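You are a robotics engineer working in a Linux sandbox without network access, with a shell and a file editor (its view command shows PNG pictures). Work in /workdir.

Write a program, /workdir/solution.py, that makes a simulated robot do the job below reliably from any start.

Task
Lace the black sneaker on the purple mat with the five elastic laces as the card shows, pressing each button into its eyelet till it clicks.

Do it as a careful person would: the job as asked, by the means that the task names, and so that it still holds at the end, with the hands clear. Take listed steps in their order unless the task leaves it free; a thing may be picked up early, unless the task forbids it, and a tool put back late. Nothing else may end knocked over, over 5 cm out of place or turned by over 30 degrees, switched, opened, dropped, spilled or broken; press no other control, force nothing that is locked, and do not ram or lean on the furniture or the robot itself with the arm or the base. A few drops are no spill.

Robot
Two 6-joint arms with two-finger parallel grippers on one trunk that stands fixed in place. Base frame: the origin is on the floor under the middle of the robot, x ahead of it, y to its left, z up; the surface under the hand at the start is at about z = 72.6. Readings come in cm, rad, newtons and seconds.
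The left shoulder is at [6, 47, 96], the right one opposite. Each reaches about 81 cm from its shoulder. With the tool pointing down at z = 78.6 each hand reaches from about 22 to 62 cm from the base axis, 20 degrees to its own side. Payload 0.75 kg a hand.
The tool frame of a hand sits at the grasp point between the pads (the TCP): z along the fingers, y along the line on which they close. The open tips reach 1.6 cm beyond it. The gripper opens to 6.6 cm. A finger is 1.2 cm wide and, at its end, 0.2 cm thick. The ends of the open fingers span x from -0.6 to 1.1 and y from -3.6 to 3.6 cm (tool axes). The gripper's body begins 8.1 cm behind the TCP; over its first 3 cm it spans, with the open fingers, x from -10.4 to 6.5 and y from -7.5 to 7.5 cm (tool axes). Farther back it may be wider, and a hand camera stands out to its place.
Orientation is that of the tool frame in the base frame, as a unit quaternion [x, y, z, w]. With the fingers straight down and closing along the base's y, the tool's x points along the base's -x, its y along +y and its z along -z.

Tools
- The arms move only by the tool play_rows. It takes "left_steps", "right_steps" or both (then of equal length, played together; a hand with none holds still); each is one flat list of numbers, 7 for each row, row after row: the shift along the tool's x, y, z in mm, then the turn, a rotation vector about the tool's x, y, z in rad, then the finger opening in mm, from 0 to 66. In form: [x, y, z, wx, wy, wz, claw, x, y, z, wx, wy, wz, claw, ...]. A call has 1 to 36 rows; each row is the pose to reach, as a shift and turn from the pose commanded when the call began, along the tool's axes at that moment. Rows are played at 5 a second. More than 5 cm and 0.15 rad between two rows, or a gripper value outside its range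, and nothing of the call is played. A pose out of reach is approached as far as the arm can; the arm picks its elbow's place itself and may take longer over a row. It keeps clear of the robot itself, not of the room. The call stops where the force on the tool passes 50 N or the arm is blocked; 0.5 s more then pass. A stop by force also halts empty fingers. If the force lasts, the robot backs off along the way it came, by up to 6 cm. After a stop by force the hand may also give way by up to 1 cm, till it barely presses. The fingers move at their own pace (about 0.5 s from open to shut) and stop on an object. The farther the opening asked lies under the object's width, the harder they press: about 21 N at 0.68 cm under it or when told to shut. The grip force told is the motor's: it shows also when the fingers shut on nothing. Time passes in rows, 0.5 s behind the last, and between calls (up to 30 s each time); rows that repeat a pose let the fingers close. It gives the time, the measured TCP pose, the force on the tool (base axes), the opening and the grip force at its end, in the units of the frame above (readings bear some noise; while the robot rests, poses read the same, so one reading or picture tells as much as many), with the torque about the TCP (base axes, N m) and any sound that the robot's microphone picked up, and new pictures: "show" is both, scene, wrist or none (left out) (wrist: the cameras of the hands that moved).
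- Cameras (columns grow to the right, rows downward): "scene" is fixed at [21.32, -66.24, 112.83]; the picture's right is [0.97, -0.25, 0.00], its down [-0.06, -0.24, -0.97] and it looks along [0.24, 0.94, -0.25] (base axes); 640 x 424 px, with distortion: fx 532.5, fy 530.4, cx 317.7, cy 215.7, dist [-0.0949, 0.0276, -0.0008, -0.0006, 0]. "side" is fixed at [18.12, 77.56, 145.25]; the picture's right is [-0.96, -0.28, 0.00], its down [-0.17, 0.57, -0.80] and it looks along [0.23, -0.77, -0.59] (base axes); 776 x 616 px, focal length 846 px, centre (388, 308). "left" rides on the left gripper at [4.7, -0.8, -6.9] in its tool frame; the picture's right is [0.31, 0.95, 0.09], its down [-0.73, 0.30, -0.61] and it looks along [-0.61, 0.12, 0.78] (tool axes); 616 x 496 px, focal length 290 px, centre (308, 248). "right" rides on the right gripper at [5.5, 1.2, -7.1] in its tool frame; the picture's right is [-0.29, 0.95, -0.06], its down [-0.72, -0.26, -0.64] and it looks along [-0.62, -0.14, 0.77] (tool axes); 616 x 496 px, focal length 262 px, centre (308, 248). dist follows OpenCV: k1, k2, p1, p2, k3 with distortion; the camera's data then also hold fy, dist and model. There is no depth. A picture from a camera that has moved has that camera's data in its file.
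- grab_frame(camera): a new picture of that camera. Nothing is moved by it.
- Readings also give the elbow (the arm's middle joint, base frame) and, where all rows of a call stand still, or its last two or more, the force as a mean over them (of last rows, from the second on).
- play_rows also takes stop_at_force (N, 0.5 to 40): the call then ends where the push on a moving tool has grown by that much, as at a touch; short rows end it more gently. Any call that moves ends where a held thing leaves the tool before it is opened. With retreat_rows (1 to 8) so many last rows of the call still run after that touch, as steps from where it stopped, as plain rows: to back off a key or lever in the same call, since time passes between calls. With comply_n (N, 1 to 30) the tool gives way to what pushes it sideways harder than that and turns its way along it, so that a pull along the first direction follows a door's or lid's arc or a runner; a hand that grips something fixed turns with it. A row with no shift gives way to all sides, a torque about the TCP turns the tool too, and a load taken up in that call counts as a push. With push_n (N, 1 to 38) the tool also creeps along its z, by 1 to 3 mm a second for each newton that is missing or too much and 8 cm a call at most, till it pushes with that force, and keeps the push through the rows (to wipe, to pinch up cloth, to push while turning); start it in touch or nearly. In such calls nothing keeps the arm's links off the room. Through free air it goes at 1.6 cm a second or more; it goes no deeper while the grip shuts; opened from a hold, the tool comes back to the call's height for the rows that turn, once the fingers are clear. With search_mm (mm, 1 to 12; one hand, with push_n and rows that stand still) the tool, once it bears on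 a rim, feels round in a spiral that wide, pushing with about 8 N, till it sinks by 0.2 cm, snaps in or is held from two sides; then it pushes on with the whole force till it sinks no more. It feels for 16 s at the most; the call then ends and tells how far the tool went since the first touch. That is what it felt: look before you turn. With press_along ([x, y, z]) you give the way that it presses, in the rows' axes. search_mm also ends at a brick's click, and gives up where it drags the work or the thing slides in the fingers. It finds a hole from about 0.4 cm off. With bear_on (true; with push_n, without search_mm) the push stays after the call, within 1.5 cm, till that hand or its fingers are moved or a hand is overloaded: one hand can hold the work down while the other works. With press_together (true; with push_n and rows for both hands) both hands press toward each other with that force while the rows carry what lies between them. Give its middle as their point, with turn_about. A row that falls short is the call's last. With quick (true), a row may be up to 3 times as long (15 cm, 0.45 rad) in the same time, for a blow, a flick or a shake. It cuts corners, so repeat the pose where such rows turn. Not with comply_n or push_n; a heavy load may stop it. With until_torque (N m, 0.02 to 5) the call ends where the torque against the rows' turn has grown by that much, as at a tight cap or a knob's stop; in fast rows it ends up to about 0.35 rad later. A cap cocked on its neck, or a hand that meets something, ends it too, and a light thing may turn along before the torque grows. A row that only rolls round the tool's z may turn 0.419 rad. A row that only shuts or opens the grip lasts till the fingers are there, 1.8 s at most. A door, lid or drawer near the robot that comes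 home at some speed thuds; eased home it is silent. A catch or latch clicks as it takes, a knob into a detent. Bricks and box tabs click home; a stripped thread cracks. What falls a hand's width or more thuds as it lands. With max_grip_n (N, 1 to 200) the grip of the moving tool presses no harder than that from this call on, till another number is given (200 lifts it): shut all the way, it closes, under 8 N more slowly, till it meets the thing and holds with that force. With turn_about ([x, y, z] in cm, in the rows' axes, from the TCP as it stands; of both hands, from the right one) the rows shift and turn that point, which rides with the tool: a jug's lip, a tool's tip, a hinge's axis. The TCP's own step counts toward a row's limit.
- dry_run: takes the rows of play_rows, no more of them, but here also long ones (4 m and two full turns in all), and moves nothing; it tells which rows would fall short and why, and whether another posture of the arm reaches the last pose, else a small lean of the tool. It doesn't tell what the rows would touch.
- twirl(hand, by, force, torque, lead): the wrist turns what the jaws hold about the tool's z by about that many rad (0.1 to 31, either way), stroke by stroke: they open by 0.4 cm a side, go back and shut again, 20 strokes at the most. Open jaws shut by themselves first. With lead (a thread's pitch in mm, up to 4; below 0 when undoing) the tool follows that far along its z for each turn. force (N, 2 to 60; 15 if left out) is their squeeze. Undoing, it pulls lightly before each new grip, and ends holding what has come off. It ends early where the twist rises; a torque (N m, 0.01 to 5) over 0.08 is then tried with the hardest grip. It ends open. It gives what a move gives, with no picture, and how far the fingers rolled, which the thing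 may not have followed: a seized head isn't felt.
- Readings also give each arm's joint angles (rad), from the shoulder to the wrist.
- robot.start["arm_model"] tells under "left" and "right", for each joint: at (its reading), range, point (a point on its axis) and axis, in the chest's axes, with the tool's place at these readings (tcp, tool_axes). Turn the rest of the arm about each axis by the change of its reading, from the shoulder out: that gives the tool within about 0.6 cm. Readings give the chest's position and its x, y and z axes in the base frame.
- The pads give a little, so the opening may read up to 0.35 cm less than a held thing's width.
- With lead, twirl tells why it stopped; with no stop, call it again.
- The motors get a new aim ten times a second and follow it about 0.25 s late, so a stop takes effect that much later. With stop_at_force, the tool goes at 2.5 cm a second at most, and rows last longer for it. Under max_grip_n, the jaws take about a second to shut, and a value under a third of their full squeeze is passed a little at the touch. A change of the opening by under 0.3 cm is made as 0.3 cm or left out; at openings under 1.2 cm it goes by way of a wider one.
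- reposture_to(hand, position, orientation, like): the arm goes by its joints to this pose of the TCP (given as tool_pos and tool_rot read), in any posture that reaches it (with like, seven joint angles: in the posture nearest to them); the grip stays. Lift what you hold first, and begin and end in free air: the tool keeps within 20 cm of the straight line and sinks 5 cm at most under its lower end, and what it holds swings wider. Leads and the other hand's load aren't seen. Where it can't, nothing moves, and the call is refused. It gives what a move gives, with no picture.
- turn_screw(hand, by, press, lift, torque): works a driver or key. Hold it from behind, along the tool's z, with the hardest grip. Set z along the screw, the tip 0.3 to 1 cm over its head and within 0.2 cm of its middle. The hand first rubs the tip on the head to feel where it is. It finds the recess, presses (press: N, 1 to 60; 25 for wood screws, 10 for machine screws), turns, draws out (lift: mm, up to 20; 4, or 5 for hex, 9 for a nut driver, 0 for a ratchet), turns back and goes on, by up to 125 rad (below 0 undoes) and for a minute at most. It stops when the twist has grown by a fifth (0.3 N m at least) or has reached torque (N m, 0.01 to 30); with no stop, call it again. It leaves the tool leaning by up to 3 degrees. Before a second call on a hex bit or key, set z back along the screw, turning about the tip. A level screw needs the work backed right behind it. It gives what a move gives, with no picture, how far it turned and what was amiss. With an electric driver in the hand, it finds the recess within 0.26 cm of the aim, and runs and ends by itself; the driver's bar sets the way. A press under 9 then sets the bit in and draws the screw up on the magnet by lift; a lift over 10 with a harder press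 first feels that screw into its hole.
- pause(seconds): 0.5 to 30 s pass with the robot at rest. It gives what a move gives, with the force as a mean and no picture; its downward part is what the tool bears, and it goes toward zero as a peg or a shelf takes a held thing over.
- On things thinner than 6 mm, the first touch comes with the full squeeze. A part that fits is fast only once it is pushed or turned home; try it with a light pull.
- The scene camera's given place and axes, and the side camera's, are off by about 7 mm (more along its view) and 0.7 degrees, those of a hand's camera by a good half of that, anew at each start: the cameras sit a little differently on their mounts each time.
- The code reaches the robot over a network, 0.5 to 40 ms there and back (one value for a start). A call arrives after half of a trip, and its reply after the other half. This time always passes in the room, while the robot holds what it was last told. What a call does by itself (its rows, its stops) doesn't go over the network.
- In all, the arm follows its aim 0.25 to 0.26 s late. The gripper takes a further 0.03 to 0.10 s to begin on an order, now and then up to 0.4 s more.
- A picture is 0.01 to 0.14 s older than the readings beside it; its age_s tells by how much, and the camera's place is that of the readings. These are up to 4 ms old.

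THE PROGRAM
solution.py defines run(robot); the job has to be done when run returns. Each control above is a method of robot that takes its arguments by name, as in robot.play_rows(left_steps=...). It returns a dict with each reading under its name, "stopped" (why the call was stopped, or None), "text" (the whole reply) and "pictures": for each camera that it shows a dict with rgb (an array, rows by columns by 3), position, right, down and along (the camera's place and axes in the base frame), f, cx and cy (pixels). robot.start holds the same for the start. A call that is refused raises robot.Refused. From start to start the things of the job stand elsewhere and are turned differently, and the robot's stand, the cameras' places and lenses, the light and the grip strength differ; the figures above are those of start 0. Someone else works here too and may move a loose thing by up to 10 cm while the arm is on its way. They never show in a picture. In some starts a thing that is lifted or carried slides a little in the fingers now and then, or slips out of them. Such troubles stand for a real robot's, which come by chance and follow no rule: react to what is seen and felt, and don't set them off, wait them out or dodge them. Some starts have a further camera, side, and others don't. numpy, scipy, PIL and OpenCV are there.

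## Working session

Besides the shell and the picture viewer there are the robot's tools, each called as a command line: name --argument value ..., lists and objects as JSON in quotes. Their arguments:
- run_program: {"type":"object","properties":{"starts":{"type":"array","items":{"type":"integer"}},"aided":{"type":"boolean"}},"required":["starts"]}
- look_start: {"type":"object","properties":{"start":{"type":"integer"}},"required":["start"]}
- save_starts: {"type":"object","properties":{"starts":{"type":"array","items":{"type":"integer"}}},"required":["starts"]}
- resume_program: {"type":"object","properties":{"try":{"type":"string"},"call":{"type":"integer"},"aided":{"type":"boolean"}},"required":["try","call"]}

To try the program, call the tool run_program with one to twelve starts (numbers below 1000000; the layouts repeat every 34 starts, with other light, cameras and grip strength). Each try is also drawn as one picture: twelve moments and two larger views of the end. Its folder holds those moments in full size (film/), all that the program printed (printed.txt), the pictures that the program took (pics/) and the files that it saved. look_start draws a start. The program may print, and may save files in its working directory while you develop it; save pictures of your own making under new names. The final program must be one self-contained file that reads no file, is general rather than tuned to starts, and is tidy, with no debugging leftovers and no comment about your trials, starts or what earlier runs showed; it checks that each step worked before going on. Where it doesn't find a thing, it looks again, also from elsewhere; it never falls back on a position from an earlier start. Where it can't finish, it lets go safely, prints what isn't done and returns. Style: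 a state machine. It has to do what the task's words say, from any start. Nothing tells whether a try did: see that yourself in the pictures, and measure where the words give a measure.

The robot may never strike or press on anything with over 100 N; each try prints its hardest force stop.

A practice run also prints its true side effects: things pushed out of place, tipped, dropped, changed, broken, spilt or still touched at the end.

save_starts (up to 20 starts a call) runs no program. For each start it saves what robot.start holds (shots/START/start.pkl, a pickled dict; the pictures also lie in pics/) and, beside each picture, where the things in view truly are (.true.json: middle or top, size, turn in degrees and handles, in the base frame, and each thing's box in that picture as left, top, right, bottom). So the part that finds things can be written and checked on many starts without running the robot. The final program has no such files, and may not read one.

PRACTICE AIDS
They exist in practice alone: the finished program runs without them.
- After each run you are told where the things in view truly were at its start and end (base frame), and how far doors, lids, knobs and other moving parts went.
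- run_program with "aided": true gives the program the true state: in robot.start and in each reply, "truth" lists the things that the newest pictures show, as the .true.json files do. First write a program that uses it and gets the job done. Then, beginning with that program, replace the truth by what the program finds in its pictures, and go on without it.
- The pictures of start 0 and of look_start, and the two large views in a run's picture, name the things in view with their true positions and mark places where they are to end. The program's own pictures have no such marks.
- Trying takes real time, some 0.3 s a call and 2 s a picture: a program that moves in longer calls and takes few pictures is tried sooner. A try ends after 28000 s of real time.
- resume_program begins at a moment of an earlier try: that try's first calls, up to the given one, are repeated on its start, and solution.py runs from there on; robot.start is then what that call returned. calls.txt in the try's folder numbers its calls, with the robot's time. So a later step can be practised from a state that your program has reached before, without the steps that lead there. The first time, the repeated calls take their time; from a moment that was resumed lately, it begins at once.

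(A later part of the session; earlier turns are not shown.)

```bash
cd /workdir && cat src/60_job.py | sed -n '421,$p'
```

```text
    def hover(self, aim, swivel):
        """Bring the stud close over a place of the eyelet's face, on the camera's line of sight to that place."""
        rig, hand = self.rig, self.hand
        slope, goal = self.slope(carry(hand.held, STUD_END)), np.r_[aim, 0]
        for side, depth in ((aim - 0.5 * slope, -0.85), (aim - 0.4 * slope, -0.4)):
            shift = self.axes() @ np.r_[side, depth - STUD_LENGTH]
            rig.nudge(hand, shifted(hand.shoe @ self.seat @ inverse(hand.held), shift), carry(hand.held, STUD_END), look=True)
            self.track_held(hand, swivel)
            tip = self.sight_stud(False)
        self.close_in(carry(hand.held, STUD_END), tip - goal, lambda: self.sight_stud() - goal, slope)

    def close_in(self, point, gap, sight, slope):
        """Bring a point of the tool just over its goal, at last by the wrist alone; sight() tells anew where it is from there."""
        rig, hand, axes, urge = self.rig, self.hand, self.axes(), 0
        for step in range(7):
            error = gap[2] * slope - gap[:2]
            if gap[2] < -0.3 - 0.04 * step:
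                rig.nudge(hand, shifted(hand.pose, -axes @ (gap + 0.17 * np.r_[slope, 1])), point, look=True)
            elif gap[2] < 0.15 and np.linalg.norm(error) > 0.07 + 0.015 * step:
                urge = 0.6 * urge + error
                turn = hand.wrist_step(axes[:, :2] @ urge, point, axes @ np.r_[slope, 1])
                rig.move({hand: [hand.q + turn]}, look=True, free=False)
            else:
                break
            gap = sight()
            note('touch', gap[:2] - gap[2] * slope, gap)
            if np.linalg.norm(gap[:2]) > 1.3:
                raise Setback('the hand does not come over the eyelet')
        return gap

    def push_home(self, aim, lead=0, sure=False):
        """Push ever harder till the button clicks, slides in the fingers or, unless it is sure to be in the hole, does not sink.

        lead: how far beside the aim to steer at first. Gives where the stud's end has got.
        """
        rig, hand = self.rig, self.hand
        axes, axis = self.axes(), (hand.pose @ hand.held)[:3, 2]
        tip, held, slide = self.stud_end(), hand.held, 0.0
        tips, juts = [], [jut(held)]
        for force in FORCES:
            entering = force < 8 and tip[2] < 0.15
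            aside = np.clip(aim + entering * lead - tip[:2], -0.15, 0.15) * [1, 1 if entering else 0.3]
            sway = 0.15 if entering else 0.2 if force > 24 else 0
            rig.bear(hand, carry(hand.held, STUD_END), 0.1 * axis, force * self.way_of_push(axis), axes[:, :2] @ aside, sway)
            tip, (fit, sight) = self.sight_stud(), fit_held([hand.view], self.colour, held, 0)
            held = fit if sight > 0.3 else held
            juts.append(jut(held))
            slide = np.median(juts[:4]) - juts[-1]
            note(f'push{force}', tip, hand.force, jut(held), sight)
            tip[2] -= slide * (slide > 0.06)
            tips.append(tip)
            inside = sure or force > 6 and tip[2] > 0.35
            sinking = tip[2] - tips[0][2] > 0.22 > np.linalg.norm((tip - tips[0])[:2])
            leeway = 0.5 if sinking else 0.4 if inside else 0.3 if force < 6 else 0.22
            holes = [aim, aim + min(tips[0][2], 0) * self.slope(carry(held, STUD_END))]
            astray = np.linalg.norm(tip[:2] - holes, axis=1).min() > leeway or tip[2] > STUD_LENGTH + 0.4
            blocked = force >= 14 and not inside and tip[2] < 0.27 and tip[2] - tips[1][2] < 0.02 * len(tips)
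            slipping = slide > (0.16 if inside else 0.1) or force > 24 and juts[-1] < -0.17
            if rig.clicked or astray or blocked or slipping or np.linalg.norm(hand.force) > MOST_FORCE:
                break
        hand.held, hand.sightings = held if slide > 0.06 else hand.held, []
        return tip

    def comes_free(self, forces):
        """Lift gently: whether the stud leaves the shoe, as it does from the rim, or sticks in its eyelet."""
        hand = self.hand
        depth = self.sight_stud(False)[2]
        for force in forces:
            self.rig.bear(hand, carry(hand.held, STUD_END), 0.25 * UP, force * UP)
            rise = depth - self.sight_stud(False)[2]
            note('lift', force, rise, hand.force)
            if rise > 0.35:
                self.track_held(hand)
                return True
        return False

    # -- plans

    def way_of_push(self, axis):
        """Along the axis where the shoe is held; else as near to it as leaves the shoe standing."""
        return axis if self.helper else heading(np.arctan2(axis[1], axis[0]), min(angle_between(axis, -UP), SKID))

    def wants_regrip(self, slack=0.0):
        return self.regrips < 3 and not all(well_held(hand.held, slack) for hand in self.rig.hands)

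    def wants_help(self, hand):
        """Whether a push along the hand's eyelet would shove the shoe away, and the other hand has room to stay and hold it."""
        k = self.eyelet[hand]
        if hand.held is None or angle_between(EYELET_AXES[k], UP) < SKID:
            return False
        alone = seat_for(hand, hand.held, k, self.laced)[0]
        beside = seat_for(hand, hand.held, k, self.laced, at_shoe(self.rig.other(hand)))[0]
        note('help', alone, beside)
        return beside < alone + 1.5

    def lean_cost(self, hand, lean):
        """How ill a button that leans so in the fingers suits the hand's eyelet."""
        try:
            return seat_for(hand, grip_frame(lean), self.eyelet[hand], self.laced)[0] + ((lean - LEANS[0]) / 0.15) ** 2
        except Setback:
            return 100 - lean

    def plan_pick(self, slot):
        """The button's pose in the block's frame, turned as the hand best takes it, and its pose in the fingers."""
        hand, choices = self.left, []
        for lean in LEANS:
            grip, later = grip_frame(lean), self.lean_cost(hand, lean)
            for yaw in np.arange(0, 2 * np.pi, 0.2):
                button = stand(slot, self.colour, 1) @ frame(about_z(yaw))
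                tool = self.block @ lifted(button, 1.0) @ inverse(grip)
                away = angle_between((self.block @ button)[:2, 0], (hand.chain.shoulder - tool[:3, 3])[:2])
                choices.append((later + away ** 2 + (self.block @ button)[0, 0], tool, (button, grip)))
        return best_posture(hand, choices)[2]

    def plan_hover(self):
        """The tool poses with the left button over its eyelet and the right one waiting beside."""
        left, right = self.rig.hands
        self.seat = seat_for(left, left.held, self.eyelet[left], self.laced)[1]
        wait = waiting_pose(right, self.eyelet[right], self.colour, self.seat @ inverse(left.held), self.seat)
        return {left: left.shoe @ lifted(self.seat, 2.2) @ inverse(left.held), right: right.shoe @ wait}

    # -- looks

    def slots(self):
        if self.colours is None:
            return [list(SPAN)] * len(SLOTS)
        return [[None if k in self.taken else colour] for k, colour in enumerate(self.colours)]

    def find_block(self):
        view = self.left.view
        guesses = [search_block(view, self.block[:3, 3] + height * UP, 6, self.slots(), [azimuth_of(self.block) + turn])[0]
                   for height in (-1.2, 0, 1.2) for turn in np.linspace(-0.16, 0.16, 5)]
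        fits = [fit_block(view, guess, self.colours, self.taken) for guess in (*guesses, self.block)]
        fit = max(fits, key=lambda f: f.support.sum())
        note('find block', fit.pose[:3, 3] - self.block[:3, 3], np.degrees(spin_of(fit.pose[:3, :3])), fit.support)
        if len(fit.seen) < 4:
            raise Setback('the block is not where it was')
        self.block = fit.pose

    def track_block(self, slot, loose):
        fit = fit_block(self.left.view, self.block, self.colours, self.taken, [loose + 0.05] * 3 + [0.015, 0.015, 0.02])
        note('  block', fit.pose[:3, 3] - self.block[:3, 3], fit.support)
        if (slot, 1) not in fit.seen and len(fit.seen) < 2:
            raise Setback('the button is not where it was')
        self.block = fit.pose

    def sight_hanging(self, hand, button, reach):
        fit = fit_hanging(hand.view, self.colour, button, reach)
        note('hang', fit.pose[:3, 3] - button[:3, 3], carry(inverse(hand.pose), fit.pose[:3, 3]), fit.support)
        if fit.support.max() < (0.6 if reach > 1 else 0.5):
            raise Setback('the hanging button is not in sight')
        return frame(button[:3, :3], fit.pose[:3, 3])

    def screened(self, hand):
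        """The hand's picture, told what hides the shoe in it: its own button and the other hand."""
        other = self.rig.other(hand)
        middles = carry(inverse(at_shoe(hand)) @ at_shoe(other), BALLS[:, :3])
        hand.view.screens = list(zip(middles, 0.8 * BALLS[:, 3]))
        if hand.held is not None:
            hand.view.screens += [(carry(hand.held, [0, 0, z]), radius) for z, radius in ((0, 0.82), (1.1, 0.27))]
        if self.rise is not None:
            standing = hand.shoe @ lifted(seat(self.eyelet[self.hand]), self.rise - 0.2)
            hand.view.screens.append(((inverse(hand.pose) @ standing)[:3, 3], 1.05))
        return hand.view

    def identify_shoe(self, hand):
        """Whether the hand's picture shows beyond doubt which eyelet is which."""
        for reach, turn in ((4, 0.2), (13, 0.6)):
            fit = find_shoe(self.screened(hand), level(hand.shoe), self.laced, reach, turn)
            note('identify', hand.name, reach, offset(hand.shoe, fit.pose), fit.seen, fit.missed, fit.score, fit.lead)
            if len(fit.seen) >= 4 and fit.score > 1.2 and fit.lead > 0.9:
                hand.shoe = fit.pose
                return True
        return False

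    def follow_shoe(self, hand):
        """Whether the shoe is found again after a move of some centimetres."""
        self.track_held(hand)
        fit = find_shoe(self.screened(hand), hand.shoe, self.laced, 1.4, 0)
        note('follow', hand.name, offset(hand.shoe @ seat(self.eyelet[hand]), fit.pose @ seat(self.eyelet[hand])), fit.seen, fit.missed, fit.score, fit.lead)
        if not fit.seen or len(fit.missed) > len(fit.seen):
            return False
        hand.shoe = fit.pose
        return True

    def track_shoe(self, sliding):
        """Follow the shoe through a short move of the pressing hand. sliding: the shoe keeps its height."""
        hand, k = self.hand, self.eyelet[self.hand]
        sigma = [0.2, 0.2, 0.005, 0.001, 0.001, 0.015] if sliding else [0.2] * 3 + [0.015] * 3
        fit = fit_shoe(self.screened(hand), hand.shoe, self.laced, sigma, 0.2)
        if len(fit.missed) > len(fit.seen):
            fit = find_shoe(hand.view, hand.shoe, self.laced, 1.4, 0)
        note('  shoe', hand.name, offset(hand.shoe @ seat(k), fit.pose @ seat(k)), fit.seen, fit.missed)
        if fit.seen:
            hand.shoe = fit.pose
        elif k in fit.missed and not self.rig.clicked:
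            raise Setback('the eyelet is not where it was')

    def sight_stud(self, sliding=True):
        if not self.hand.holds() and not self.rig.clicked:
            raise Setback('the button has left the fingers')
        self.track_shoe(sliding)
        return self.stud_end()

    def sight_top(self, sliding=True):
        """Find the top of a button that sticks in its eyelet; gives where the fingertips are from there."""
        hand, k = self.hand, self.eyelet[self.hand]
        self.track_shoe(sliding)
        upright = hand.shoe @ lifted(seat(k), self.rise)
        button, sight = fit_standing(hand.view.bare(), self.colour, upright, 0.05 if sliding else 0.15)
        note('  standing', sight)
        if sight > 0.4:
            button = inverse(hand.shoe @ seat(k)) @ button
            self.top, self.rise = carry(button, [0, 0, -HEAD_HALF]), np.clip(-button[2, 3], 0.1, 0.55)
        gap = self.at_seat(CORNER) - self.top
        if gap[2] < -0.8 and (sight < 0.4 or np.linalg.norm(self.top[:2]) > 0.7):
            self.rise = None
            raise Setback('the button has come out of its eyelet')
        return gap

    def axes(self):
        """The axes of the seat at which the pressing hand works."""
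        return (self.hand.shoe @ seat(self.eyelet[self.hand]))[:3, :3]

    def at_seat(self, point):
        """Where a point of the pressing tool is in the frame of its seat."""
        return carry(inverse(seat(self.eyelet[self.hand])) @ at_shoe(self.hand), point)

    def slope(self, point):
        """How far the line of sight to a point of the pressing tool runs across the eyelet for each cm of depth."""
        eye = self.at_seat(self.hand.view.in_hand().eye) - self.at_seat(point)
        return 0.85 * eye[:2] / eye[2]

    def stud_end(self):
        """Where the stud's end is: beside the middle of its eyelet, and how deep under the rim."""
        point = carry(self.hand.held, STUD_END)
        return self.at_seat(point) - [0, 0, HEAD_HALF] - self.rim * np.r_[self.slope(point), 1]

    def track_held(self, hand, swivel=0.4):
        """Follow the button in the fingers by its last pictures."""
        hand.sightings = hand.sightings[-2:] + [hand.view]
        held, sight = fit_held(hand.sightings, self.colour, hand.held, swivel * (len(hand.sightings) > 1))
        note('  held', hand.name, hand.gap, held[:3, 3], np.degrees(spin_of(held[:3, :3]))[1], carry(held, STUD_END), sight)
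        if sight > 0.25:
            hand.held = held


def lookout(hand, place):
    """A posture from which the hand's camera looks down and inward."""
    return stance(hand, place, 1.57, 0.15, [0, 1, 0])


def abreast(hand):
    """The posture in which both hands hold a lace between them."""
    return stance(hand, [37, 2.2, 103], 1.35, 0.7)


def at_shoe(hand):
    """The hand's tool pose in the shoe's frame."""
    return inverse(hand.shoe) @ hand.pose


def miss(hand, tool):
    return np.linalg.norm(carry(tool, NIP) - carry(hand.pose, NIP))


def azimuth_of(pose):
    return np.arctan2(pose[1, 0], pose[0, 0])


def level(pose):
    return frame(about_z(azimuth_of(pose)), pose[:3, 3])


def squared(held):
    """The pose that a button takes when the pads shut on it."""
    return frame(about_y(lean_of(held)), held[:3, 3] * [1, 0, 1])


def run(robot):
    Job(robot).run()
```

```bash
cd /workdir && cat src/40_find.py
```

```text
# ---------------------------------------------------------------- finding things

# How a band on the block differs from the wood beside it, in log red, green and blue.
BAND_ON_WOOD = {'white': [0.07, 0.27, 0.55], 'orange': [0.02, -0.33, -0.9], 'blue': [-1.05, -0.3, 0.45]}


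def search_block(view, middle, radius, slots, azimuths, cell=0.175):
    """Where the block lies around middle: its frame, and the colour in each slot.

    slots: for each slot the colours that it may hold, with None for an empty one.
    """
    ticks = np.arange(-radius - 10, radius + 10, cell)
    ground = middle + np.stack(np.meshgrid(ticks, ticks, [0.0]), axis=-1)[:, :, 0]
    uv = view.project(ground).astype(np.float32)
    plan = cv2.remap(np.log(view.rgb.astype(np.float32) + 12), uv[..., 0], uv[..., 1], cv2.INTER_LINEAR)
    plan[~view.clear(ground)] = 0
    bright = np.log(np.percentile(view.rgb[..., 0], 90) + 12)
    length, flank, half = round(4.2 / cell), round(1.4 / cell), (len(ticks) - 1) / 2
    within = np.hypot(ticks, ticks[:, None]) < radius
    best = (-1.0, None, None)
    for azimuth in azimuths:
        turn = cv2.getRotationMatrix2D((half, half), np.degrees(azimuth), 1)
        strips = cv2.blur(cv2.warpAffine(plan, turn, plan.shape[:2]), (2, length))
        red, green, blue = np.moveaxis(strips, -1, 0)
        not_wood = (4 * np.maximum(0.3 - (red - blue), 0) + 4 * np.maximum(0.1 - (green - blue), 0)
                    + 2 * np.maximum(bright - 0.6 - red, 0))
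        match = {}
        for colour in set().union(*slots):
            sides = []
            for way in (flank, -flank):
                change = strips - np.roll(strips, way, axis=1)
                if colour is None:
                    value = 0.45 - np.linalg.norm(change, axis=-1)
                else:
                    sign = np.float32(BAND_ON_WOOD[colour])
                    part = change @ sign / (sign @ sign)
                    value = np.minimum(part, 1) - np.linalg.norm(change - part[..., None] * sign, axis=-1) / np.linalg.norm(sign)
                sides.append(value - np.roll(not_wood, way, axis=1))
            match[colour] = cv2.blur(cv2.dilate(np.maximum(np.minimum(*sides), 0), np.ones((1, 5))), (3, 1))
        values = [np.array([np.roll(match[c], -round(x / cell), axis=1) for c in colours]) for x, colours in zip(SLOTS, slots)]
        total = sum(v.max(axis=0) for v in values) * within / len(slots)
        row, column = np.unravel_index(total.argmax(), total.shape)
        if total[row, column] > best[0]:
            spot = middle + np.r_[(cv2.invertAffineTransform(turn) @ [column, row, 1] - half) * cell, 0]
            best = (total[row, column], frame(about_z(azimuth), spot),
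                    [colours[v[:, row, column].argmax()] for v, colours in zip(values, slots)])
    return best[1:]


def stand(slot, colour, end):
    """The frame of a button in the block, in the block's frame; end is 1 on the left and -1 on the right."""
    return frame(axes_along(-UP, [0, 1, 0]), [SLOTS[slot], end * SPAN[colour] / 2, 0])


def fit_block(view, guess, colours, taken, sigma=(1, 1, 1.5, 0.06, 0.06, 0.1)):
    """The pose of the block from the outlines of its buttons and holes; also which of them were seen well."""
    marks = [(slot, end) for slot in range(len(SLOTS)) for end in (1, -1)]
    parts = [(view, 'hole' if slot in taken else ON_WOOD[colours[slot]],
              carry(stand(slot, colours[slot], end), HOLE if slot in taken else HEAD)) for slot, end in marks]
    depth = np.median(np.maximum(view.depth(carry(guess, SLOTS[:, None] * [1, 0, 0])), 8))
    reaches = np.maximum(np.array([0.25, 0.18, 0.12, 0.08, 0, 0]) * view.f / depth, [3, 3, 3, 2, 2, 2])
    starts = [guess, climb(outline_score(parts, guess, 0.25), guess, np.minimum(sigma, [0.6, 0.6, 0.9, 0.035, 0.035, 0.06]))]
    fit = max((fit_outlines(parts, pose, sigma, reaches, guess) for pose in starts), key=lambda f: f.support.sum())
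    fit.seen = [mark for mark, support in zip(marks, fit.support) if support > 0.5]
    return fit


def climb(score, pose, sigma, rounds=5, count=400):
    """Search near pose for the best score, by ever closer random tries along and about its axes."""
    random = np.random.default_rng(0)
    sigma = np.asarray(sigma, float)
    mean, spread = np.zeros(6), sigma
    for _ in range(rounds):
        tries = mean + spread * random.standard_normal((count, 6))
        poses = np.tile(np.eye(4), (count, 1, 1))
        poses[:, :3, :3], poses[:, :3, 3] = spin(tries[:, 3:]), tries[:, :3]
        values = score(pose @ poses) - 0.004 * ((tries / sigma) ** 2).sum(axis=1)
        best = tries[np.argsort(-values)[:count // 20]]
        mean, spread = best.mean(axis=0), 1.2 * best.std(axis=0) + 0.03 * sigma
    return pose @ frame(spin(mean[3:]), mean[:3])


def outline_score(parts, pose, width):
    """A function that tells for poses near pose how well the parts' outlines lie on edges."""
    rims = []
    for view, layer, points in parts:
        rim, normals = view.outline(carry(pose, points), 4.0)
        seen = view.clear(rim)
        pixels = max(1.2, width * view.f / view.depth(rim).mean())
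        rims.append((view, layer, carry(inverse(pose), rim[seen]), pixels * normals[seen]))
    count = max(1, sum(len(r[2]) for r in rims))

    def score(poses):
        total = np.zeros(len(poses))
        for view, layer, rim, outward in rims:
            uv = view.project(carry_all(poses, rim))
            total += np.tanh(view.fall(layer, uv - outward, uv + outward) / (25 if layer == 'any' else 60)).sum(axis=1)
        return total / count
    return score


def find_rings(view):
    """Places in the picture of dark discs inside a bright rim."""
    grey = cv2.resize(view.rgb.min(axis=2), None, fx=2, fy=2, interpolation=cv2.INTER_CUBIC)
    grey = cv2.GaussianBlur(grey, (0, 0), 0.8)
    seen = []
    for level in np.geomspace(30, 230, 18):
        contours, tree = cv2.findContours((grey > level).astype(np.uint8), cv2.RETR_CCOMP, cv2.CHAIN_APPROX_NONE)
        for k, contour in enumerate(contours):
            if tree[0, k, 3] >= 0 and 8 <= len(contour) <= 200:
                m = cv2.moments(contour)
                box = np.sqrt(max(m['mu20'] * m['mu02'] - m['mu11'] ** 2, 0))
                if m['m00'] > 6 and m['m00'] ** 2 > 0.96 * 4 * np.pi * box > 5 * (m['mu20'] + m['mu02']):
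                    seen.append([m['m10'] / m['m00'] / 2 - 0.25, m['m01'] / m['m00'] / 2 - 0.25])
    seen = np.reshape(seen, (-1, 2))
    return seen[(np.linalg.norm(seen[:, None] - seen, axis=-1) < 1.2).sum(axis=1) >= 3]


def seat(k):
    """The frame of a button that sits in eyelet k, in the shoe's frame; its x points to the toe."""
    return frame(axes_along(-EYELET_AXES[k], [-1, 0, 0]), EYELETS[k] + HEAD_HALF * EYELET_AXES[k])


def shoe_marks(view, pose, laced):
    """The eyelets that face the camera and the buttons in the shoe, as (eyelet, layer, points)."""
    marks, eye = [], carry(inverse(pose), view.eye)
    for k in range(len(EYELETS)):
        facing = unit(eye - EYELETS[k]) @ EYELET_AXES[k]
        if k not in laced and any(behind(eye, EYELETS[k], seat(n)[:3, 3], 0.7) for n in laced):
            continue
        if k in laced and facing > 0:
            marks.append((k, laced[k], carry(seat(k), HEAD)))
        elif facing > 0.3:
            marks.append((k, 'hole', carry(seat(k), HOLE)))
    return marks


def search_shoe(view, guess, laced, reach, turn):
    """Poses of the shoe near guess at which its eyelets and buttons meet rings and colours."""
    scale = view.f / max(view.depth(carry(guess, EYELETS)).mean(), 8.0)
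    free = np.full(view.rgb.shape[:2], 255, np.uint8)
    rings = np.round(find_rings(view)).astype(int).clip(0, np.array(free.shape[::-1]) - 1)
    free[rings[:, 1], rings[:, 0]] = 0
    view.layers['ring'] = np.exp(-(cv2.distanceTransform(free, cv2.DIST_L2, 5) / (0.45 * scale)) ** 2)
    for colour in set(laced.values()):
        tinted = np.clip(view.layer(colour) / 25 - (4 if colour == 'white' else 0.6), 0, 1)
        view.layers['spot ' + colour] = (cv2.GaussianBlur(tinted, (0, 0), 0.3 * scale)
                                         - 0.7 * cv2.GaussianBlur(tinted, (0, 0), 1.0 * scale)) * 1.5
    spots = [('spot ' + laced[k], seat(k)[:3, 3]) if k in laced else ('ring', EYELETS[k]) for k in range(len(EYELETS))]

    def score(poses):
        return np.mean([view.sample(layer, view.project(carry_all(poses, p[None])), 0.0)[:, 0] for layer, p in spots], axis=0)

    ticks = np.arange(-reach, reach + 0.01, 0.45)
    shifts = np.array(list(itertools.product(ticks, ticks, (-1.0, 0, 1.0) if turn else ticks)))
    middle = frame(None, EYELETS.mean(axis=0))
    found = []
    for angle in np.arange(-turn, turn + 0.001, 0.1):
        poses = np.tile(guess @ middle @ frame(about_z(angle)) @ inverse(middle), (len(shifts), 1, 1))
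        poses[:, :3, 3] += shifts
        values = score(poses)
        found += [(values[k], poses[k]) for k in np.argsort(-values)[:12]]
    picks = []
    for _, pose in sorted(found, key=lambda f: -f[0]):
        if len(picks) < 4 and all(pixel_gaps(view, pose, pick).mean() > scale for pick in picks):
            picks.append(pose)
    sigma, back = [0.4, 0.4, 0.8, 0.03, 0.03, 0.05], inverse(middle)
    return [climb(lambda poses: score(poses @ back), pose @ middle, sigma) @ back for pose in picks]


def fit_shoe(view, guess, laced, sigma, loose=0.15):
    """The pose of the shoe from the outlines of its eyelets and buttons; also which of them were seen well."""
    middle = frame(None, EYELETS.mean(axis=0))
    marks = shoe_marks(view, guess, laced)
    parts = [(view, layer, points - middle[:3, 3]) for _, layer, points in marks]
    pose = guess @ middle
    pose = climb(outline_score(parts, pose, 0.12), pose, np.minimum(sigma, loose * np.array([1, 1, 1.5, 0.1, 0.1, 0.1])))
    fit = fit_outlines(parts, pose, sigma, (2.5, 2, 1.5, 1.5), guess @ middle)
    fit.pose = fit.pose @ inverse(middle)
    fit.seen = [k for (k, _, _), support in zip(marks, fit.support) if support > 0.6]
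    fit.missed = [k for (k, _, _), support, count in zip(marks, fit.support, fit.counts) if count >= 10 and support < 0.35]
    fit.score = np.sum((fit.support - 0.45) * np.minimum(fit.counts / 12, 1) * (fit.counts >= 4))
    return fit


def find_shoe(view, guess, laced, reach, turn):
    """The best fit of the shoe near guess; its lead tells how much better it is than any that takes one eyelet for another."""
    def fit_at(pose):
        fit = fit_shoe(view, pose, laced, min(1.0, reach / 3) * np.array([1, 1, 1, 0.08, 0.08, 0.1]))
        fit.score -= 0.5 * (shoe_gap(fit.pose, guess) / reach) ** 2
        return fit

    fits = [fit_at(pose) for pose in [guess, *search_shoe(view, guess, laced, reach, turn)]]
    best = max(fits, key=lambda fit: fit.score)
    row = (EYELETS[4] - EYELETS[0] + EYELETS[9] - EYELETS[5]) / 8
    fits += [fit_at(best.pose @ frame(None, shift)) for shift in (row, -row)]
    best = max(fits, key=lambda fit: fit.score)
    spots = view.project(carry(best.pose, EYELETS))
    pitch = np.linalg.norm(spots[4] - spots[0]) / 4
    rivals = [fit.score for fit in fits if np.median(pixel_gaps(view, fit.pose, best.pose)) > pitch / 2]
    best.lead = best.score - max(rivals, default=0)
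    return best


def shoe_gap(a, b):
    """How far the eyelets lie apart at two poses of the shoe."""
    return np.linalg.norm(carry(a, EYELETS) - carry(b, EYELETS), axis=1).mean()


def pixel_gaps(view, a, b):
    """How far each eyelet lies apart in the picture at two poses of the shoe."""
    return np.linalg.norm(view.project(carry(a, EYELETS)) - view.project(carry(b, EYELETS)), axis=1)


def scan(view, score, pose, reach, count=6):
    """The best poses, each apart from the others, among shifts of pose across and along the line of sight."""
    axes = axes_along(pose[:3, 3] - view.eye)
    ticks = np.arange(-reach, reach + 0.001, 0.1)
    shifts = np.array(list(itertools.product(ticks, ticks, (-reach / 2, 0, reach / 2))))
    poses = np.tile(pose, (len(shifts), 1, 1))
    poses[:, :3, 3] += shifts @ axes.T
    values, best = score(poses) - 0.05 * (shifts[:, :2] ** 2).sum(axis=1) / reach ** 2, []
    while len(best) < count and values.max() > -np.inf:
        best.append(values.argmax())
        values[np.linalg.norm(shifts[:, :2] - shifts[best[-1], :2], axis=1) < 0.3] = -np.inf
    return poses[best]


def fit_hanging(view, colour, guess, reach):
    """The pose of a button that hangs on its band with the stud up; of two buttons it is the lower."""
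    poses = [pose for layer in sorted({colour, IN_AIR[colour][0]})
             for pose in scan(view, outline_score([(view, layer, HEAD)], guess, 0.15), guess, reach)]
    parts = [(view, layer, HEAD) for layer in IN_AIR[colour]]

    def score(fit):
        shift = fit.pose[:3, 3] - guess[:3, 3]
        return fit.support.mean() - 0.1 * shift @ shift / reach ** 2 - 0.03 * shift[2]

    return max((fit_outlines(parts, pose, [1, 1, 1, 0.05, 0.05, 0.01], (4, 3, 2, 2, 1.5)) for pose in poses), key=score)


def fit_standing(view, colour, upright, play=0.05):
    """The pose of a button that sticks in an eyelet, leaning and with so much play along it; also how well it is seen."""
    foot = frame(None, [0, 0, HEAD_HALF + 0.45])
    parts = [(view, colour, HEAD - foot[:3, 3])]
    pose, sigma = upright @ foot, [0.045, 0.045, play, 0.15, 0.15, 0.002]
    fit = fit_outlines(parts, climb(outline_score(parts, pose, 0.12), pose, sigma), sigma, (3, 2, 2, 1.5), pose)
    return fit.pose @ inverse(foot), fit.support[0]


def fit_held(views, colour, guess, swivel):
    """The pose in the tool frame of a button between the fingers, which may have slid, and swivelled so far, from guess.

    Also gives how well its head is seen. The button keeps its place from picture to picture, the ground behind it does not.
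    """
    views = [view.in_hand() for view in views]
    last = views[-1]
    last.gap, last.screens = 2 * HEAD_RADIUS, []
    way = unit(unit(np.cross([0, 1, 0], guess[:3, 3] - last.eye)) + guess[:3, 2])
    slips = np.array(list(itertools.product(np.arange(-0.5, 0.501, 0.025), np.arange(-0.175, 0.18, 0.035))))
    shifts = slips[:, :1] * way + (slips[:, 1:] - guess[1, 3]) * [0, 1, 0]
    inner = last.project(carry(guess, 0.8 * HEAD[::3]) + shifts[:, None])
    foreign = sum(np.clip(last.sample(tint, inner) / 30 - 1, 0, 1).mean(axis=1) for tint in ('blue', 'orange') if tint != colour)

    def evidence(rim, normals, layer, scale):
        uv = last.project(rim + shifts[:, None])
        return np.tanh([view.fall(layer, uv - 1.2 * normals, uv + 1.2 * normals) / scale for view in views])

    def detail(pose, points, side, scale):
        """The evidence for a part's outline inside (side 1) or outside (side -1) that of the head."""
        cover = cv2.convexHull(last.project(carry(pose, HEAD)).astype(np.float32))
        rim, normals = last.outline(carry(pose, points), 1.5)
        depths = np.array([cv2.pointPolygonTest(cover, (float(u), float(v)), True) for u, v in last.project(rim)])
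        seen = last.clear(rim) & (side * (depths - 0.5) > 2.5)
        return evidence(rim[seen], normals[seen], 'any', scale)

    found = []
    for angle in np.arange(-swivel, swivel + 0.001, 0.05):
        pose = guess @ frame(about_y(angle))
        rim, normals = last.outline(carry(pose, HEAD))
        seen = last.clear(rim)
        head = np.mean([evidence(rim[seen], normals[seen], layer, 60) for layer in IN_AIR[colour]], axis=(0, 1))
        head = head.sum(axis=1) / max(seen.sum(), 1)
        stud, top = detail(pose, STUD, -1, 30).min(axis=0) - 0.28, detail(pose, TOP, 1, 38).mean(axis=0) - 0.4
        details = 0.02 * stud.sum(axis=1) + (0.5 if swivel else 0.15) * top.sum(axis=1) / max(top.shape[1], 10)
        sunk = np.maximum(-0.2 - jut(pose) - shifts @ pose[:3, 2], 0)
        doubt = foreign + sunk + 0.12 * abs(slips[:, 0]) + 2 * slips[:, 1] ** 2 + 0.3 * min(abs(angle), 0.3)
        score = head + details - doubt
        best = score.argmax()
        found.append((score[best], shifted(pose, shifts[best]), head[best]))
    return max(found, key=lambda f: f[0])[1:]
```

```bash
cd /workdir && ls && ls -d runs/* tries/* 2>/dev/null | tail -20; cat src/50_postures.py
```

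```text
old
pics
runs
shots
solution.py
src
start0
tools
view
runs/039_start255
runs/039_start256
runs/039_start257
runs/039_start258
runs/039_start259
runs/039_start260
runs/040_start261
runs/040_start262
runs/040_start263
runs/040_start264
runs/040_start265
runs/040_start266
runs/040_start267
runs/040_start268
runs/040_start269
runs/040_start270
runs/040_start271
runs/040_start272
runs/041_start253
runs/041_start262
# ---------------------------------------------------------------- choosing postures

def grip_frame(lean):
    """Where a button is to sit in the tool frame when its stud leans by this angle toward the camera."""
    axes = about_y(lean)
    return frame(axes, np.array([TIP_X + 0.11, 0, TIP_Z]) - (HEAD_HALF - 0.2 - 0.39 * np.sin(lean)) * axes[:, 2])


def jut(held):
    """How far a button's head stands out beyond the fingertips."""
    return HEAD_HALF - carry(inverse(held), CORNER)[2]


def lean_of(held):
    return np.arctan2(held[0, 2], held[2, 2])


def well_held(held, slack=0.0):
    """Whether a button sits on the pads so that it can be pushed into an eyelet."""
    off = abs(np.array([jut(held) - 0.315, carry(inverse(held), CORNER)[0] - 0.22, held[1, 3]]))
    return np.all(off - slack < [0.265, 0.25, 0.13]) and 0.15 < lean_of(held) < 0.75


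def lifted(button, height):
    return button @ frame(None, [0, 0, -height])


def strain(q):
    """How near a posture is to a stretched arm, a straight wrist or the end of a joint."""
    spare = np.minimum(q - JOINT_LOW, JOINT_HIGH - q)
    near = [(1.15 - q[2]) / 0.15, (0.55 - q[4]) / 0.15, (abs(q[3]) - 2.6) / 0.3, *(0.12 - spare) / 0.06]
    return np.sum(np.maximum(near, 0) ** 2)


def rolls_round(start, goal):
    """Whether the hand has to roll the long way round between two postures."""
    return abs(goal[3] + goal[5] - start[3] - start[5]) > 4.7


def best_posture(hand, choices):
    """Among (cost, tool pose, label), the one with the least cost and strain, as (total, joints, label)."""
    found = [(cost + strain(q) + lack(body_room(pose), 2.2, 0.4) + 10 * rolls_round(hand.q, q), q, label)
             for cost, pose, label in choices for q in hand.chain.postures(pose) if q[4] > 0]
    if not found:
        raise Setback(f'the {hand.name} hand cannot reach the place')
    return min(found, key=lambda f: f[0])


def leaned(pose, most):
    """Choices of tool poses that lean by up to so much about the fingertips."""
    nip = frame(None, NIP)
    ticks = np.linspace(-most, most, 5)
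    return [((a * a + b * b) / 0.1 ** 2, pose @ nip @ frame(spin([a, b, 0])) @ inverse(nip), None) for a in ticks for b in ticks]


def posture_near(hand, pose, most=0.3):
    """A posture for this tool pose that leans by up to so much, or by more where it must."""
    return best_posture(hand, leaned(pose, most) + [(cost + 20, *rest) for cost, *rest in leaned(pose, 0.5)])[1]


def pointing(place, azimuth, tilt, camera_side):
    return frame(axes_along(heading(azimuth, tilt), camera_side), place) @ frame(None, -NIP)


def stance(hand, place, inward, tilt, camera_side=(-1, 0.3, -0.5)):
    """The posture with the fingertips at place, pointing inward by so much from ahead; y counts toward the hand's own side."""
    mirror = np.array([1, hand.side, 1])
    return posture_near(hand, pointing(mirror * place, -hand.side * inward, tilt, mirror * camera_side))


def finger_room(tool, points, gap):
    """The free space between these points and the fingers."""
    x, y, z = carry(inverse(tool), points).T
    back = TIP_Z - z
    faces = [-back, x - 0.91 - 0.2 * back, (-0.08 - 0.36 * back - x) / 1.06, (abs(y) - gap / 2 - 0.16 - 0.44 * back) / 1.09]
    return np.max(faces, axis=0).min()


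def shoe_room(tool, shoe):
    """The free space between a hand's body and the shoe, the table, or what stands behind the heel."""
    x, y, z = carry(inverse(shoe) @ tool, BALLS[2:, :3]).T
    off_shoe = np.hypot(np.maximum(abs(y) - 3.5, 0), np.maximum(z - np.minimum(5, 3.8 + 0.3 * x), 0))
    return (np.min([off_shoe, z + 1.5, 16 - x], axis=0) - BALLS[2:, 3]).min()


def body_room(tool):
    """The free space between a hand and the edge of the robot's own deck."""
    x, _, z = (carry(tool, BALLS[:, :3]) - DECK_EDGE).T
    return (np.hypot(np.maximum(x, 0), np.maximum(z, 0)) + np.minimum(np.maximum(x, z), 0) - BALLS[:, 3]).min()


def lack(room, wanted, scale):
    return (max(wanted - room, 0) / scale) ** 2


def seat_for(hand, held, k, laced, partner=None):
    """How a hand best puts its button into eyelet k, clear of the partner's tool: the cost, and its pose on the shoe."""
    heads = np.vstack([carry(seat(n), HEAD[::2]) for n in laced]) if laced else None
    choices = []
    for yaw, tilt in itertools.product(np.arange(-0.6, 1.21, 0.15), (0, 0.06, 0.12, 0.18, -0.08)):
        pose = seat(k) @ frame(about_z(hand.side * yaw) @ about_y(-tilt), STUD_END) @ frame(None, -STUD_END)
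        tool = pose @ inverse(held)
        cost = (yaw / 0.7) ** 2 + (tilt / 0.07) ** 2 + (lack(finger_room(tool, heads, 1.5), 0.45, 0.12) if laced else 0)
        cost += 0 if partner is None else lack(room_between(tool, partner), 2.4, 0.5)
        choices.append((cost, hand.shoe @ lifted(pose, 1.0) @ inverse(held), pose))
    cost, _, pose = best_posture(hand, choices)
    return cost, pose


def waiting_pose(hand, k, colour, partner, button):
    """Where a hand waits beside eyelet k, clear of the partner's tool that holds the other button; all in the shoe's frame."""
    choices = []
    for out, ahead, up in itertools.product((-0.4, 0.4, 1.2), (-1.2, 0, 1.2), (2.6, 3.4)):
        place = EYELETS[k] + [ahead, hand.side * out, up + 0.3 * ahead]
        stretch = lack(SPAN[colour] - np.linalg.norm(place - button[:3, 3]), 0, 0.9) + (3.4 - up) / 2
        for inward, tilt, roll in itertools.product(np.arange(1.2, 2.3, 0.25), (0.6, 0.8, 1.0, 1.2), (-0.5, 0, 0.5)):
            tool = pointing(place, -hand.side * inward, tilt, [-1, 0, roll])
            cost = (stretch + lack(room_between(tool, partner), 2.5, 0.5) + lack(shoe_room(tool, np.eye(4)), 1.5, 0.5)
                    + tilt ** 2 + roll ** 2)
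            choices.append((cost, hand.shoe @ tool, tool))
    return best_posture(hand, sorted(choices, key=lambda c: c[0])[:300])[2]


def vantage(tools, points, ahead=0.0):
    """The shift from these tool poses, at most so far ahead, that gives the hands' cameras the best sight of the points."""
    around = 1.5 * np.array([[1, 0, 0], [-1, 0, 0], [0, 1, 0], [0, -1, 0]])

    def cost(shift):
        views = [copy.copy(hand.view).place(shifted(tool, shift), hand.camera_fix) for hand, tool in tools.items()]
        for view, hand in zip(views, tools):
            view.gap, view.screens = max(hand.opening, 2 * HEAD_RADIUS), []
        seen = np.array([view.clear(points[:, None] + around).mean() for view in views])
        return np.sum(1 - seen + 2 * np.maximum(0.4 - seen, 0)) + 0.03 * np.linalg.norm(shift)

    return min(np.array(list(itertools.product(np.arange(-8, ahead + 0.3, 2), (-2, 0, 2, 4), (4.0, 6.5, 9)))), key=cost)


def likeliest_hole(misses):
    """Where to aim next, beside the hole as it is seen, after the stud has met the rim at these places."""
    ticks = np.arange(-0.6, 0.61, 0.05)
    places = np.array(list(itertools.product(ticks, ticks)))

    def enters(spots):
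        return 0.4 - 0.4 * np.tanh((np.linalg.norm(places - spots[:, None], axis=-1) - 0.15) / 0.08)

    belief = (1 + np.sum((places / [0.15, 0.13]) ** 2, axis=1)) ** -2.5
    belief *= np.prod(1 - enters(np.reshape(misses, (-1, 2))), axis=0)
    return places[np.argmax(enters(places) @ belief)]
```

```bash
cd /workdir && cat tools/t_end.py tools/pp.py tools/resume.py tools/mk.sh tools/final.sh tools/x0.py; python3 tools/t_end.py 040
```

```text
import glob,sys,cv2,numpy as np
sys.path.insert(0,'/workdir/tools')
from plot import grid
ims=[]
for r in sorted(glob.glob(f'/workdir/runs/{sys.argv[1]}_*')):
    f=sorted(p for p in glob.glob(r+'/pics/*right*') if not p.endswith('json'))[-1]
    im=np.ascontiguousarray(cv2.imread(f)[::-1,::-1,::-1][150:,140:500]); cv2.putText(im,r.split('start')[1]+' '+f.split('/')[-1],(4,14),0,0.5,(255,255,0)); ims.append(im)
grid(ims,4,'/workdir/view/a.png')
"""pp.py run cols scale name ...: a run's saved pictures"""
import sys,cv2,numpy as np
sys.path.insert(0,'/workdir/tools')
from plot import grid
ims=[]
for n in sys.argv[4:]:
    h={'l':'left','r':'right'}[n[0]]; im=cv2.imread(f'/workdir/runs/{sys.argv[1]}/pics/{int(n[1:]):03d}_{h}.png')[...,::-1]
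    im=np.ascontiguousarray(cv2.resize(im,None,fx=float(sys.argv[3]),fy=float(sys.argv[3]),interpolation=cv2.INTER_AREA)); cv2.putText(im,n,(4,14),0,0.5,(255,255,0)); ims.append(im)
grid(ims,int(sys.argv[2]),'/workdir/view/a.png')
"""resume.py run call [state] : append the job's state at that call to solution.py"""
import pickle,sys
S=[s for s in pickle.load(open(f'/workdir/runs/{sys.argv[1]}/states.pkl','rb')) if s[0]==int(sys.argv[2])][-1]
open('/workdir/solution.py','a').write(f'\nRESUME = ({(sys.argv[3:] or [S[1]])[0]!r}, {S[2]!r})\n'); print(S[:2])
#!/bin/bash
# build an experiment: sources + debugging aids + the experiment file
cd /workdir; cat src/[1-9]*.py tools/dbg.py $1 > solution.py; python3 -c "import ast;ast.parse(open('solution.py').read())"
#!/bin/bash
# build the final program: the sources without the notes
cd /workdir; cat src/[1-9]*.py | grep -v -E '^\s*note\(' | python3 -c "import sys;print(sys.stdin.read().rstrip())" > solution.py; python3 -c "import ast;ast.parse(open('solution.py').read())"; grep -c note solution.py; wc solution.py
MOST_SETBACKS = 6
```

View /workdir/view/a.png

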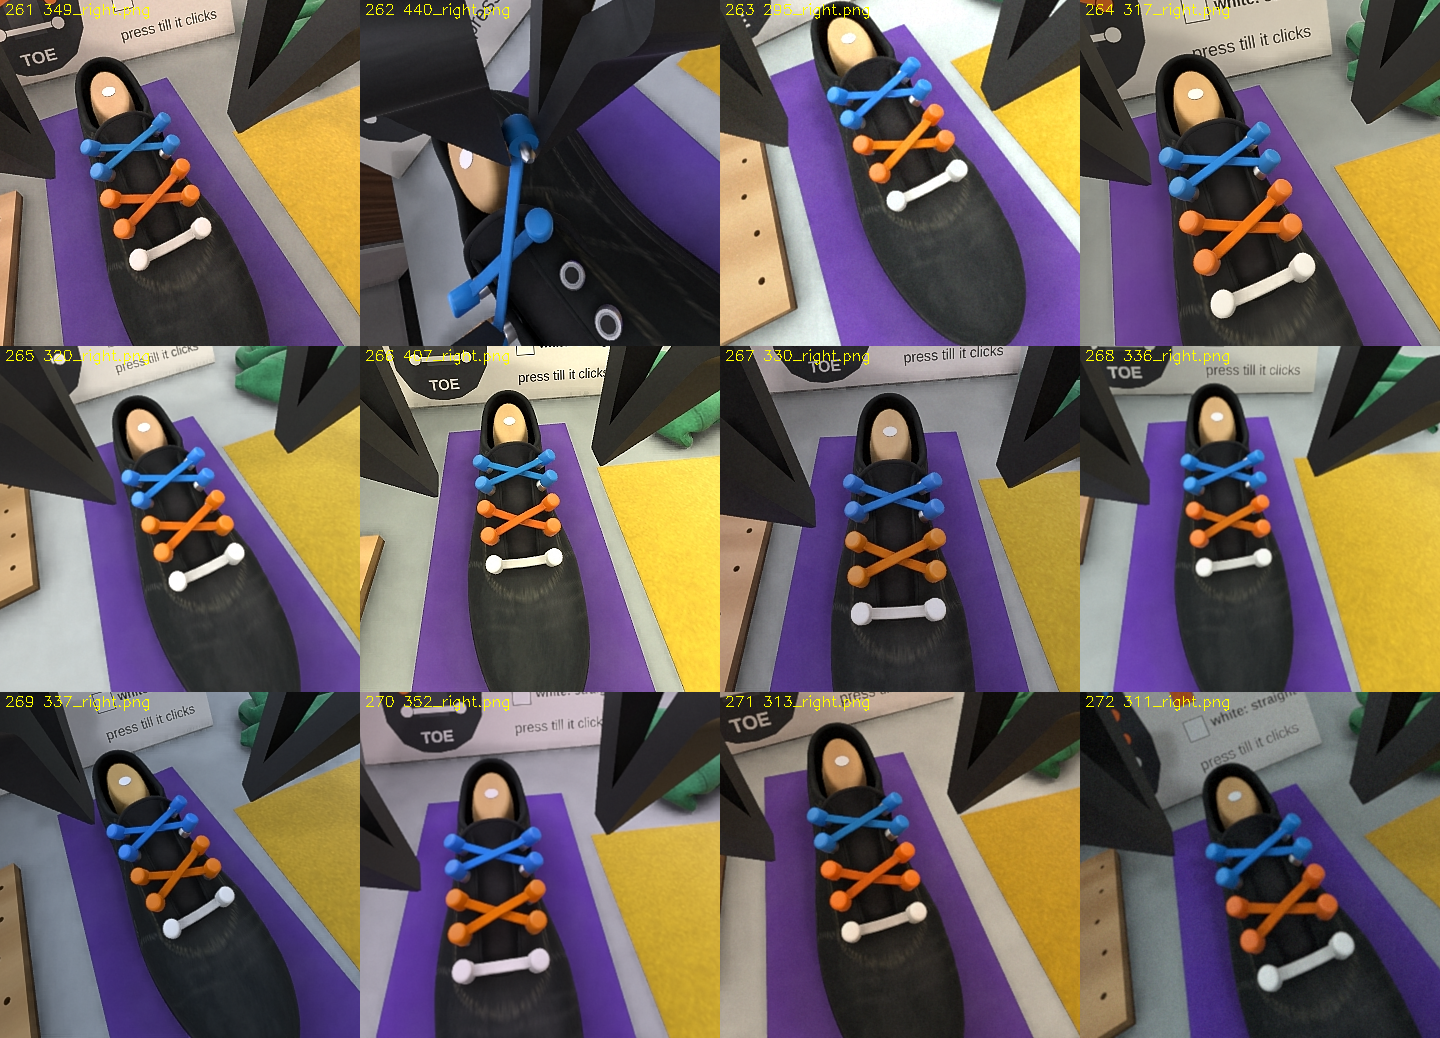

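```bash
cd /workdir && cat runs/040_start262/printed.txt; ls runs/040_start262 runs/040_start262/pics | head -150 | tr '\n' ' '; wc -l runs/040_start262/calls.txt; cat tools/dbg.py
```

```text
turn_in: the shoe is not where it was
turn_in: the shoe is not where it was
turn_in: the shoe is not where it was
turn_in: the shoe is not where it was
turn_in: the shoe is not where it was
turn_in: the shoe is not where it was
press: the eyelet is not where it was
turn_in: the shoe is not where it was
turn_in: the shoe is not where it was
press: the eyelet is not where it was
press: the eyelet is not where it was
press: the stud does not find its eyelet
press: the button has shifted in the fingers
press: the hand does not come over the eyelet
turn_in: the shoe is not where it was
turn_in: the shoe is not where it was
turn_in: the shoe is not where it was
turn_in: the shoe is not where it was
turn_in: the shoe is not where it was
turn_in: the shoe is not where it was
Not done: the blue lace from left eyelet 4 to right eyelet 5, counted from the toe.
Not done: the orange lace from left eyelet 3 to right eyelet 2, counted from the toe.
Not done: the orange lace from left eyelet 2 to right eyelet 3, counted from the toe.
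Not done: the white lace from left eyelet 1 to right eyelet 1, counted from the toe.
runs/040_start262: calls.txt film film.png pics printed.txt solution.py  runs/040_start262/pics: 000_left.json 000_left.png 000_right.json 000_right.png 000_scene.json 000_scene.png 000_side.json 000_side.png 001_left.json 001_left.png 001_right.json 001_right.png 004_right.json 004_right.png 006_left.json 006_left.png 008_left.json 008_left.png 010_left.json 010_left.png 011_left.json 011_left.png 012_left.json 012_left.png 014_left.json 014_left.png 015_left.json 015_left.png 016_left.json 016_left.png 017_left.json 017_left.png 023_right.json 023_right.png 025_right.json 025_right.png 026_right.json 026_right.png 027_right.json 027_right.png 028_right.json 028_right.png 030_right.json 030_right.png 034_left.json 034_left.png 034_right.json 034_right.png 036_left.json 036_left.png 036_right.json 036_right.png 037_left.json 037_left.png 037_right.json 037_right.png 038_left.json 038_left.png 040_left.json 040_left.png 041_left.json 041_left.png 042_left.json 042_left.png 043_left.json 043_left.png 044_left.json 044_left.png 045_left.json 045_left.png 047_left.json 047_left.png 048_left.json 048_left.png 049_left.json 049_left.png 050_left.json 050_left.png 052_left.json 052_left.png 053_right.json 053_right.png 054_right.json 054_right.png 056_right.json 056_right.png 057_right.json 057_right.png 058_right.json 058_right.png 059_right.json 059_right.png 061_right.json 061_right.png 062_right.json 062_right.png 063_right.json 063_right.png 064_right.json 064_right.png 065_right.json 065_right.png 067_right.json 067_right.png 068_right.json 068_right.png 069_right.json 069_right.png 070_right.json 070_right.png 072_right.json 072_right.png 073_right.json 073_right.png 074_right.json 074_right.png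 086_left.json 086_left.png 087_left.json 087_left.png 088_left.json 088_left.png 090_left.json 090_left.png 091_left.json 091_left.png 092_left.json 092_left.png 097_right.json 097_right.png 099_right.json 099_right.png 100_right.json 100_right.png 101_right.json 101_right.png 102_right.json 102_right.png 103_right.json 103_right.png 107_left.json 399 runs/040_start262/calls.txt


# ---- debugging aids (not part of the final program)
import pickle as _pickle, traceback as _traceback
def _slim(rep):
    rep = dict(rep)
    rep['pictures'] = {k: {**p, 'rgb': cv2.imencode('.jpg', np.ascontiguousarray(p['rgb'][..., ::-1]), [cv2.IMWRITE_JPEG_QUALITY, 93, cv2.IMWRITE_JPEG_SAMPLING_FACTOR, cv2.IMWRITE_JPEG_SAMPLING_FACTOR_444])[1]} for k, p in (rep.get('pictures') or {}).items()}
    return rep
class Spy:
    def __init__(self, robot):
        self._r = robot; self.start = robot.start; self.Refused = robot.Refused; self.log = [('start', {}, _slim(robot.start))]
        self.f = open('debug.txt', 'w'); self.truth = robot.start.get('truth'); self.time = robot.start.get('time_s'); self.states = []
    def __getattr__(self, name):
        def call(**kw):
            rep = getattr(self._r, name)(**kw)
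            self.log.append((name, kw, _slim(rep)))
            if isinstance(rep, dict) and rep.get('truth'): self.truth = rep['truth']
            if isinstance(rep, dict) and 'time_s' in rep: self.time = rep['time_s']
            return rep
        return call
    def note(self, *a):
        if a[0] == 'STATE': self.states.append((len(self.log) - 1, a[1], _snapshot(JOB)))
        with np.printoptions(precision=2, suppress=True, linewidth=200):
            print(f'[{len(self.log)-1} t={self.time}]', *[round(x, 3) if isinstance(x, float) else x for x in a], file=self.f, flush=True)
    def save(self):
        _pickle.dump(self.log, open('log.pkl', 'wb')); _pickle.dump(self.states, open('states.pkl', 'wb'))
RESUME = None
def _convert(x, f):
    if isinstance(x, dict): return {_convert(k, f): _convert(v, f) for k, v in x.items()}
    if isinstance(x, (list, tuple, set)): return type(x)(_convert(v, f) for v in x)
    return f(x)
def _snapshot(job):
    plain = lambda o, skip: _convert({k: v for k, v in vars(o).items() if k not in skip}, lambda x: '@' + x.name if isinstance(x, Hand) else x)
    return _pickle.dumps((job.first, plain(job, ('rig', 'first', 'calibrate')), plain(job.rig, ('robot',)), [plain(h, ('chain', 'view', 'sightings')) for h in job.rig.hands]))
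_init = Job.__init__
def _init_job(job, robot):
    global JOB
    JOB = job
    if RESUME:
        first, attrs, rig, hands = _pickle.loads(RESUME[1]); robot.start = {**first, **robot.start}; robot.log[0] = ('start', {}, _slim(robot.start))
    job.first = {k: v for k, v in robot.start.items() if k not in ('pictures', 'truth', 'text')}
    _init(job, robot)
    if RESUME:
        for o, d in zip((job, job.rig, *job.rig.hands), (attrs, rig, *hands)):
            vars(o).update(_convert(d, lambda x: getattr(job.rig, x[1:]) if isinstance(x, str) and x[:1] == '@' else x))
        for h in job.rig.hands: job.rig.take(robot.grab_frame(camera=h.name))
        job.calibrate = getattr(job, RESUME[0])
Job.__init__ = _init_job
def truth_near(hand):
    B = [t for t in (SPY.truth or []) if 'button' in t['name']]
    if not B: return ''
    t = min(B, key=lambda t: np.linalg.norm(np.array(t['centre']) - carry(hand.pose, NIP)))
    return t['centre'], t['tilt']
experiment = run
def run(robot):
    global note, SPY
    SPY = spy = Spy(robot); note = spy.note
    try:
        experiment(spy)
    except Exception:
        note(_traceback.format_exc()); print(_traceback.format_exc()[-600:])
    finally:
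        spy.save()
```

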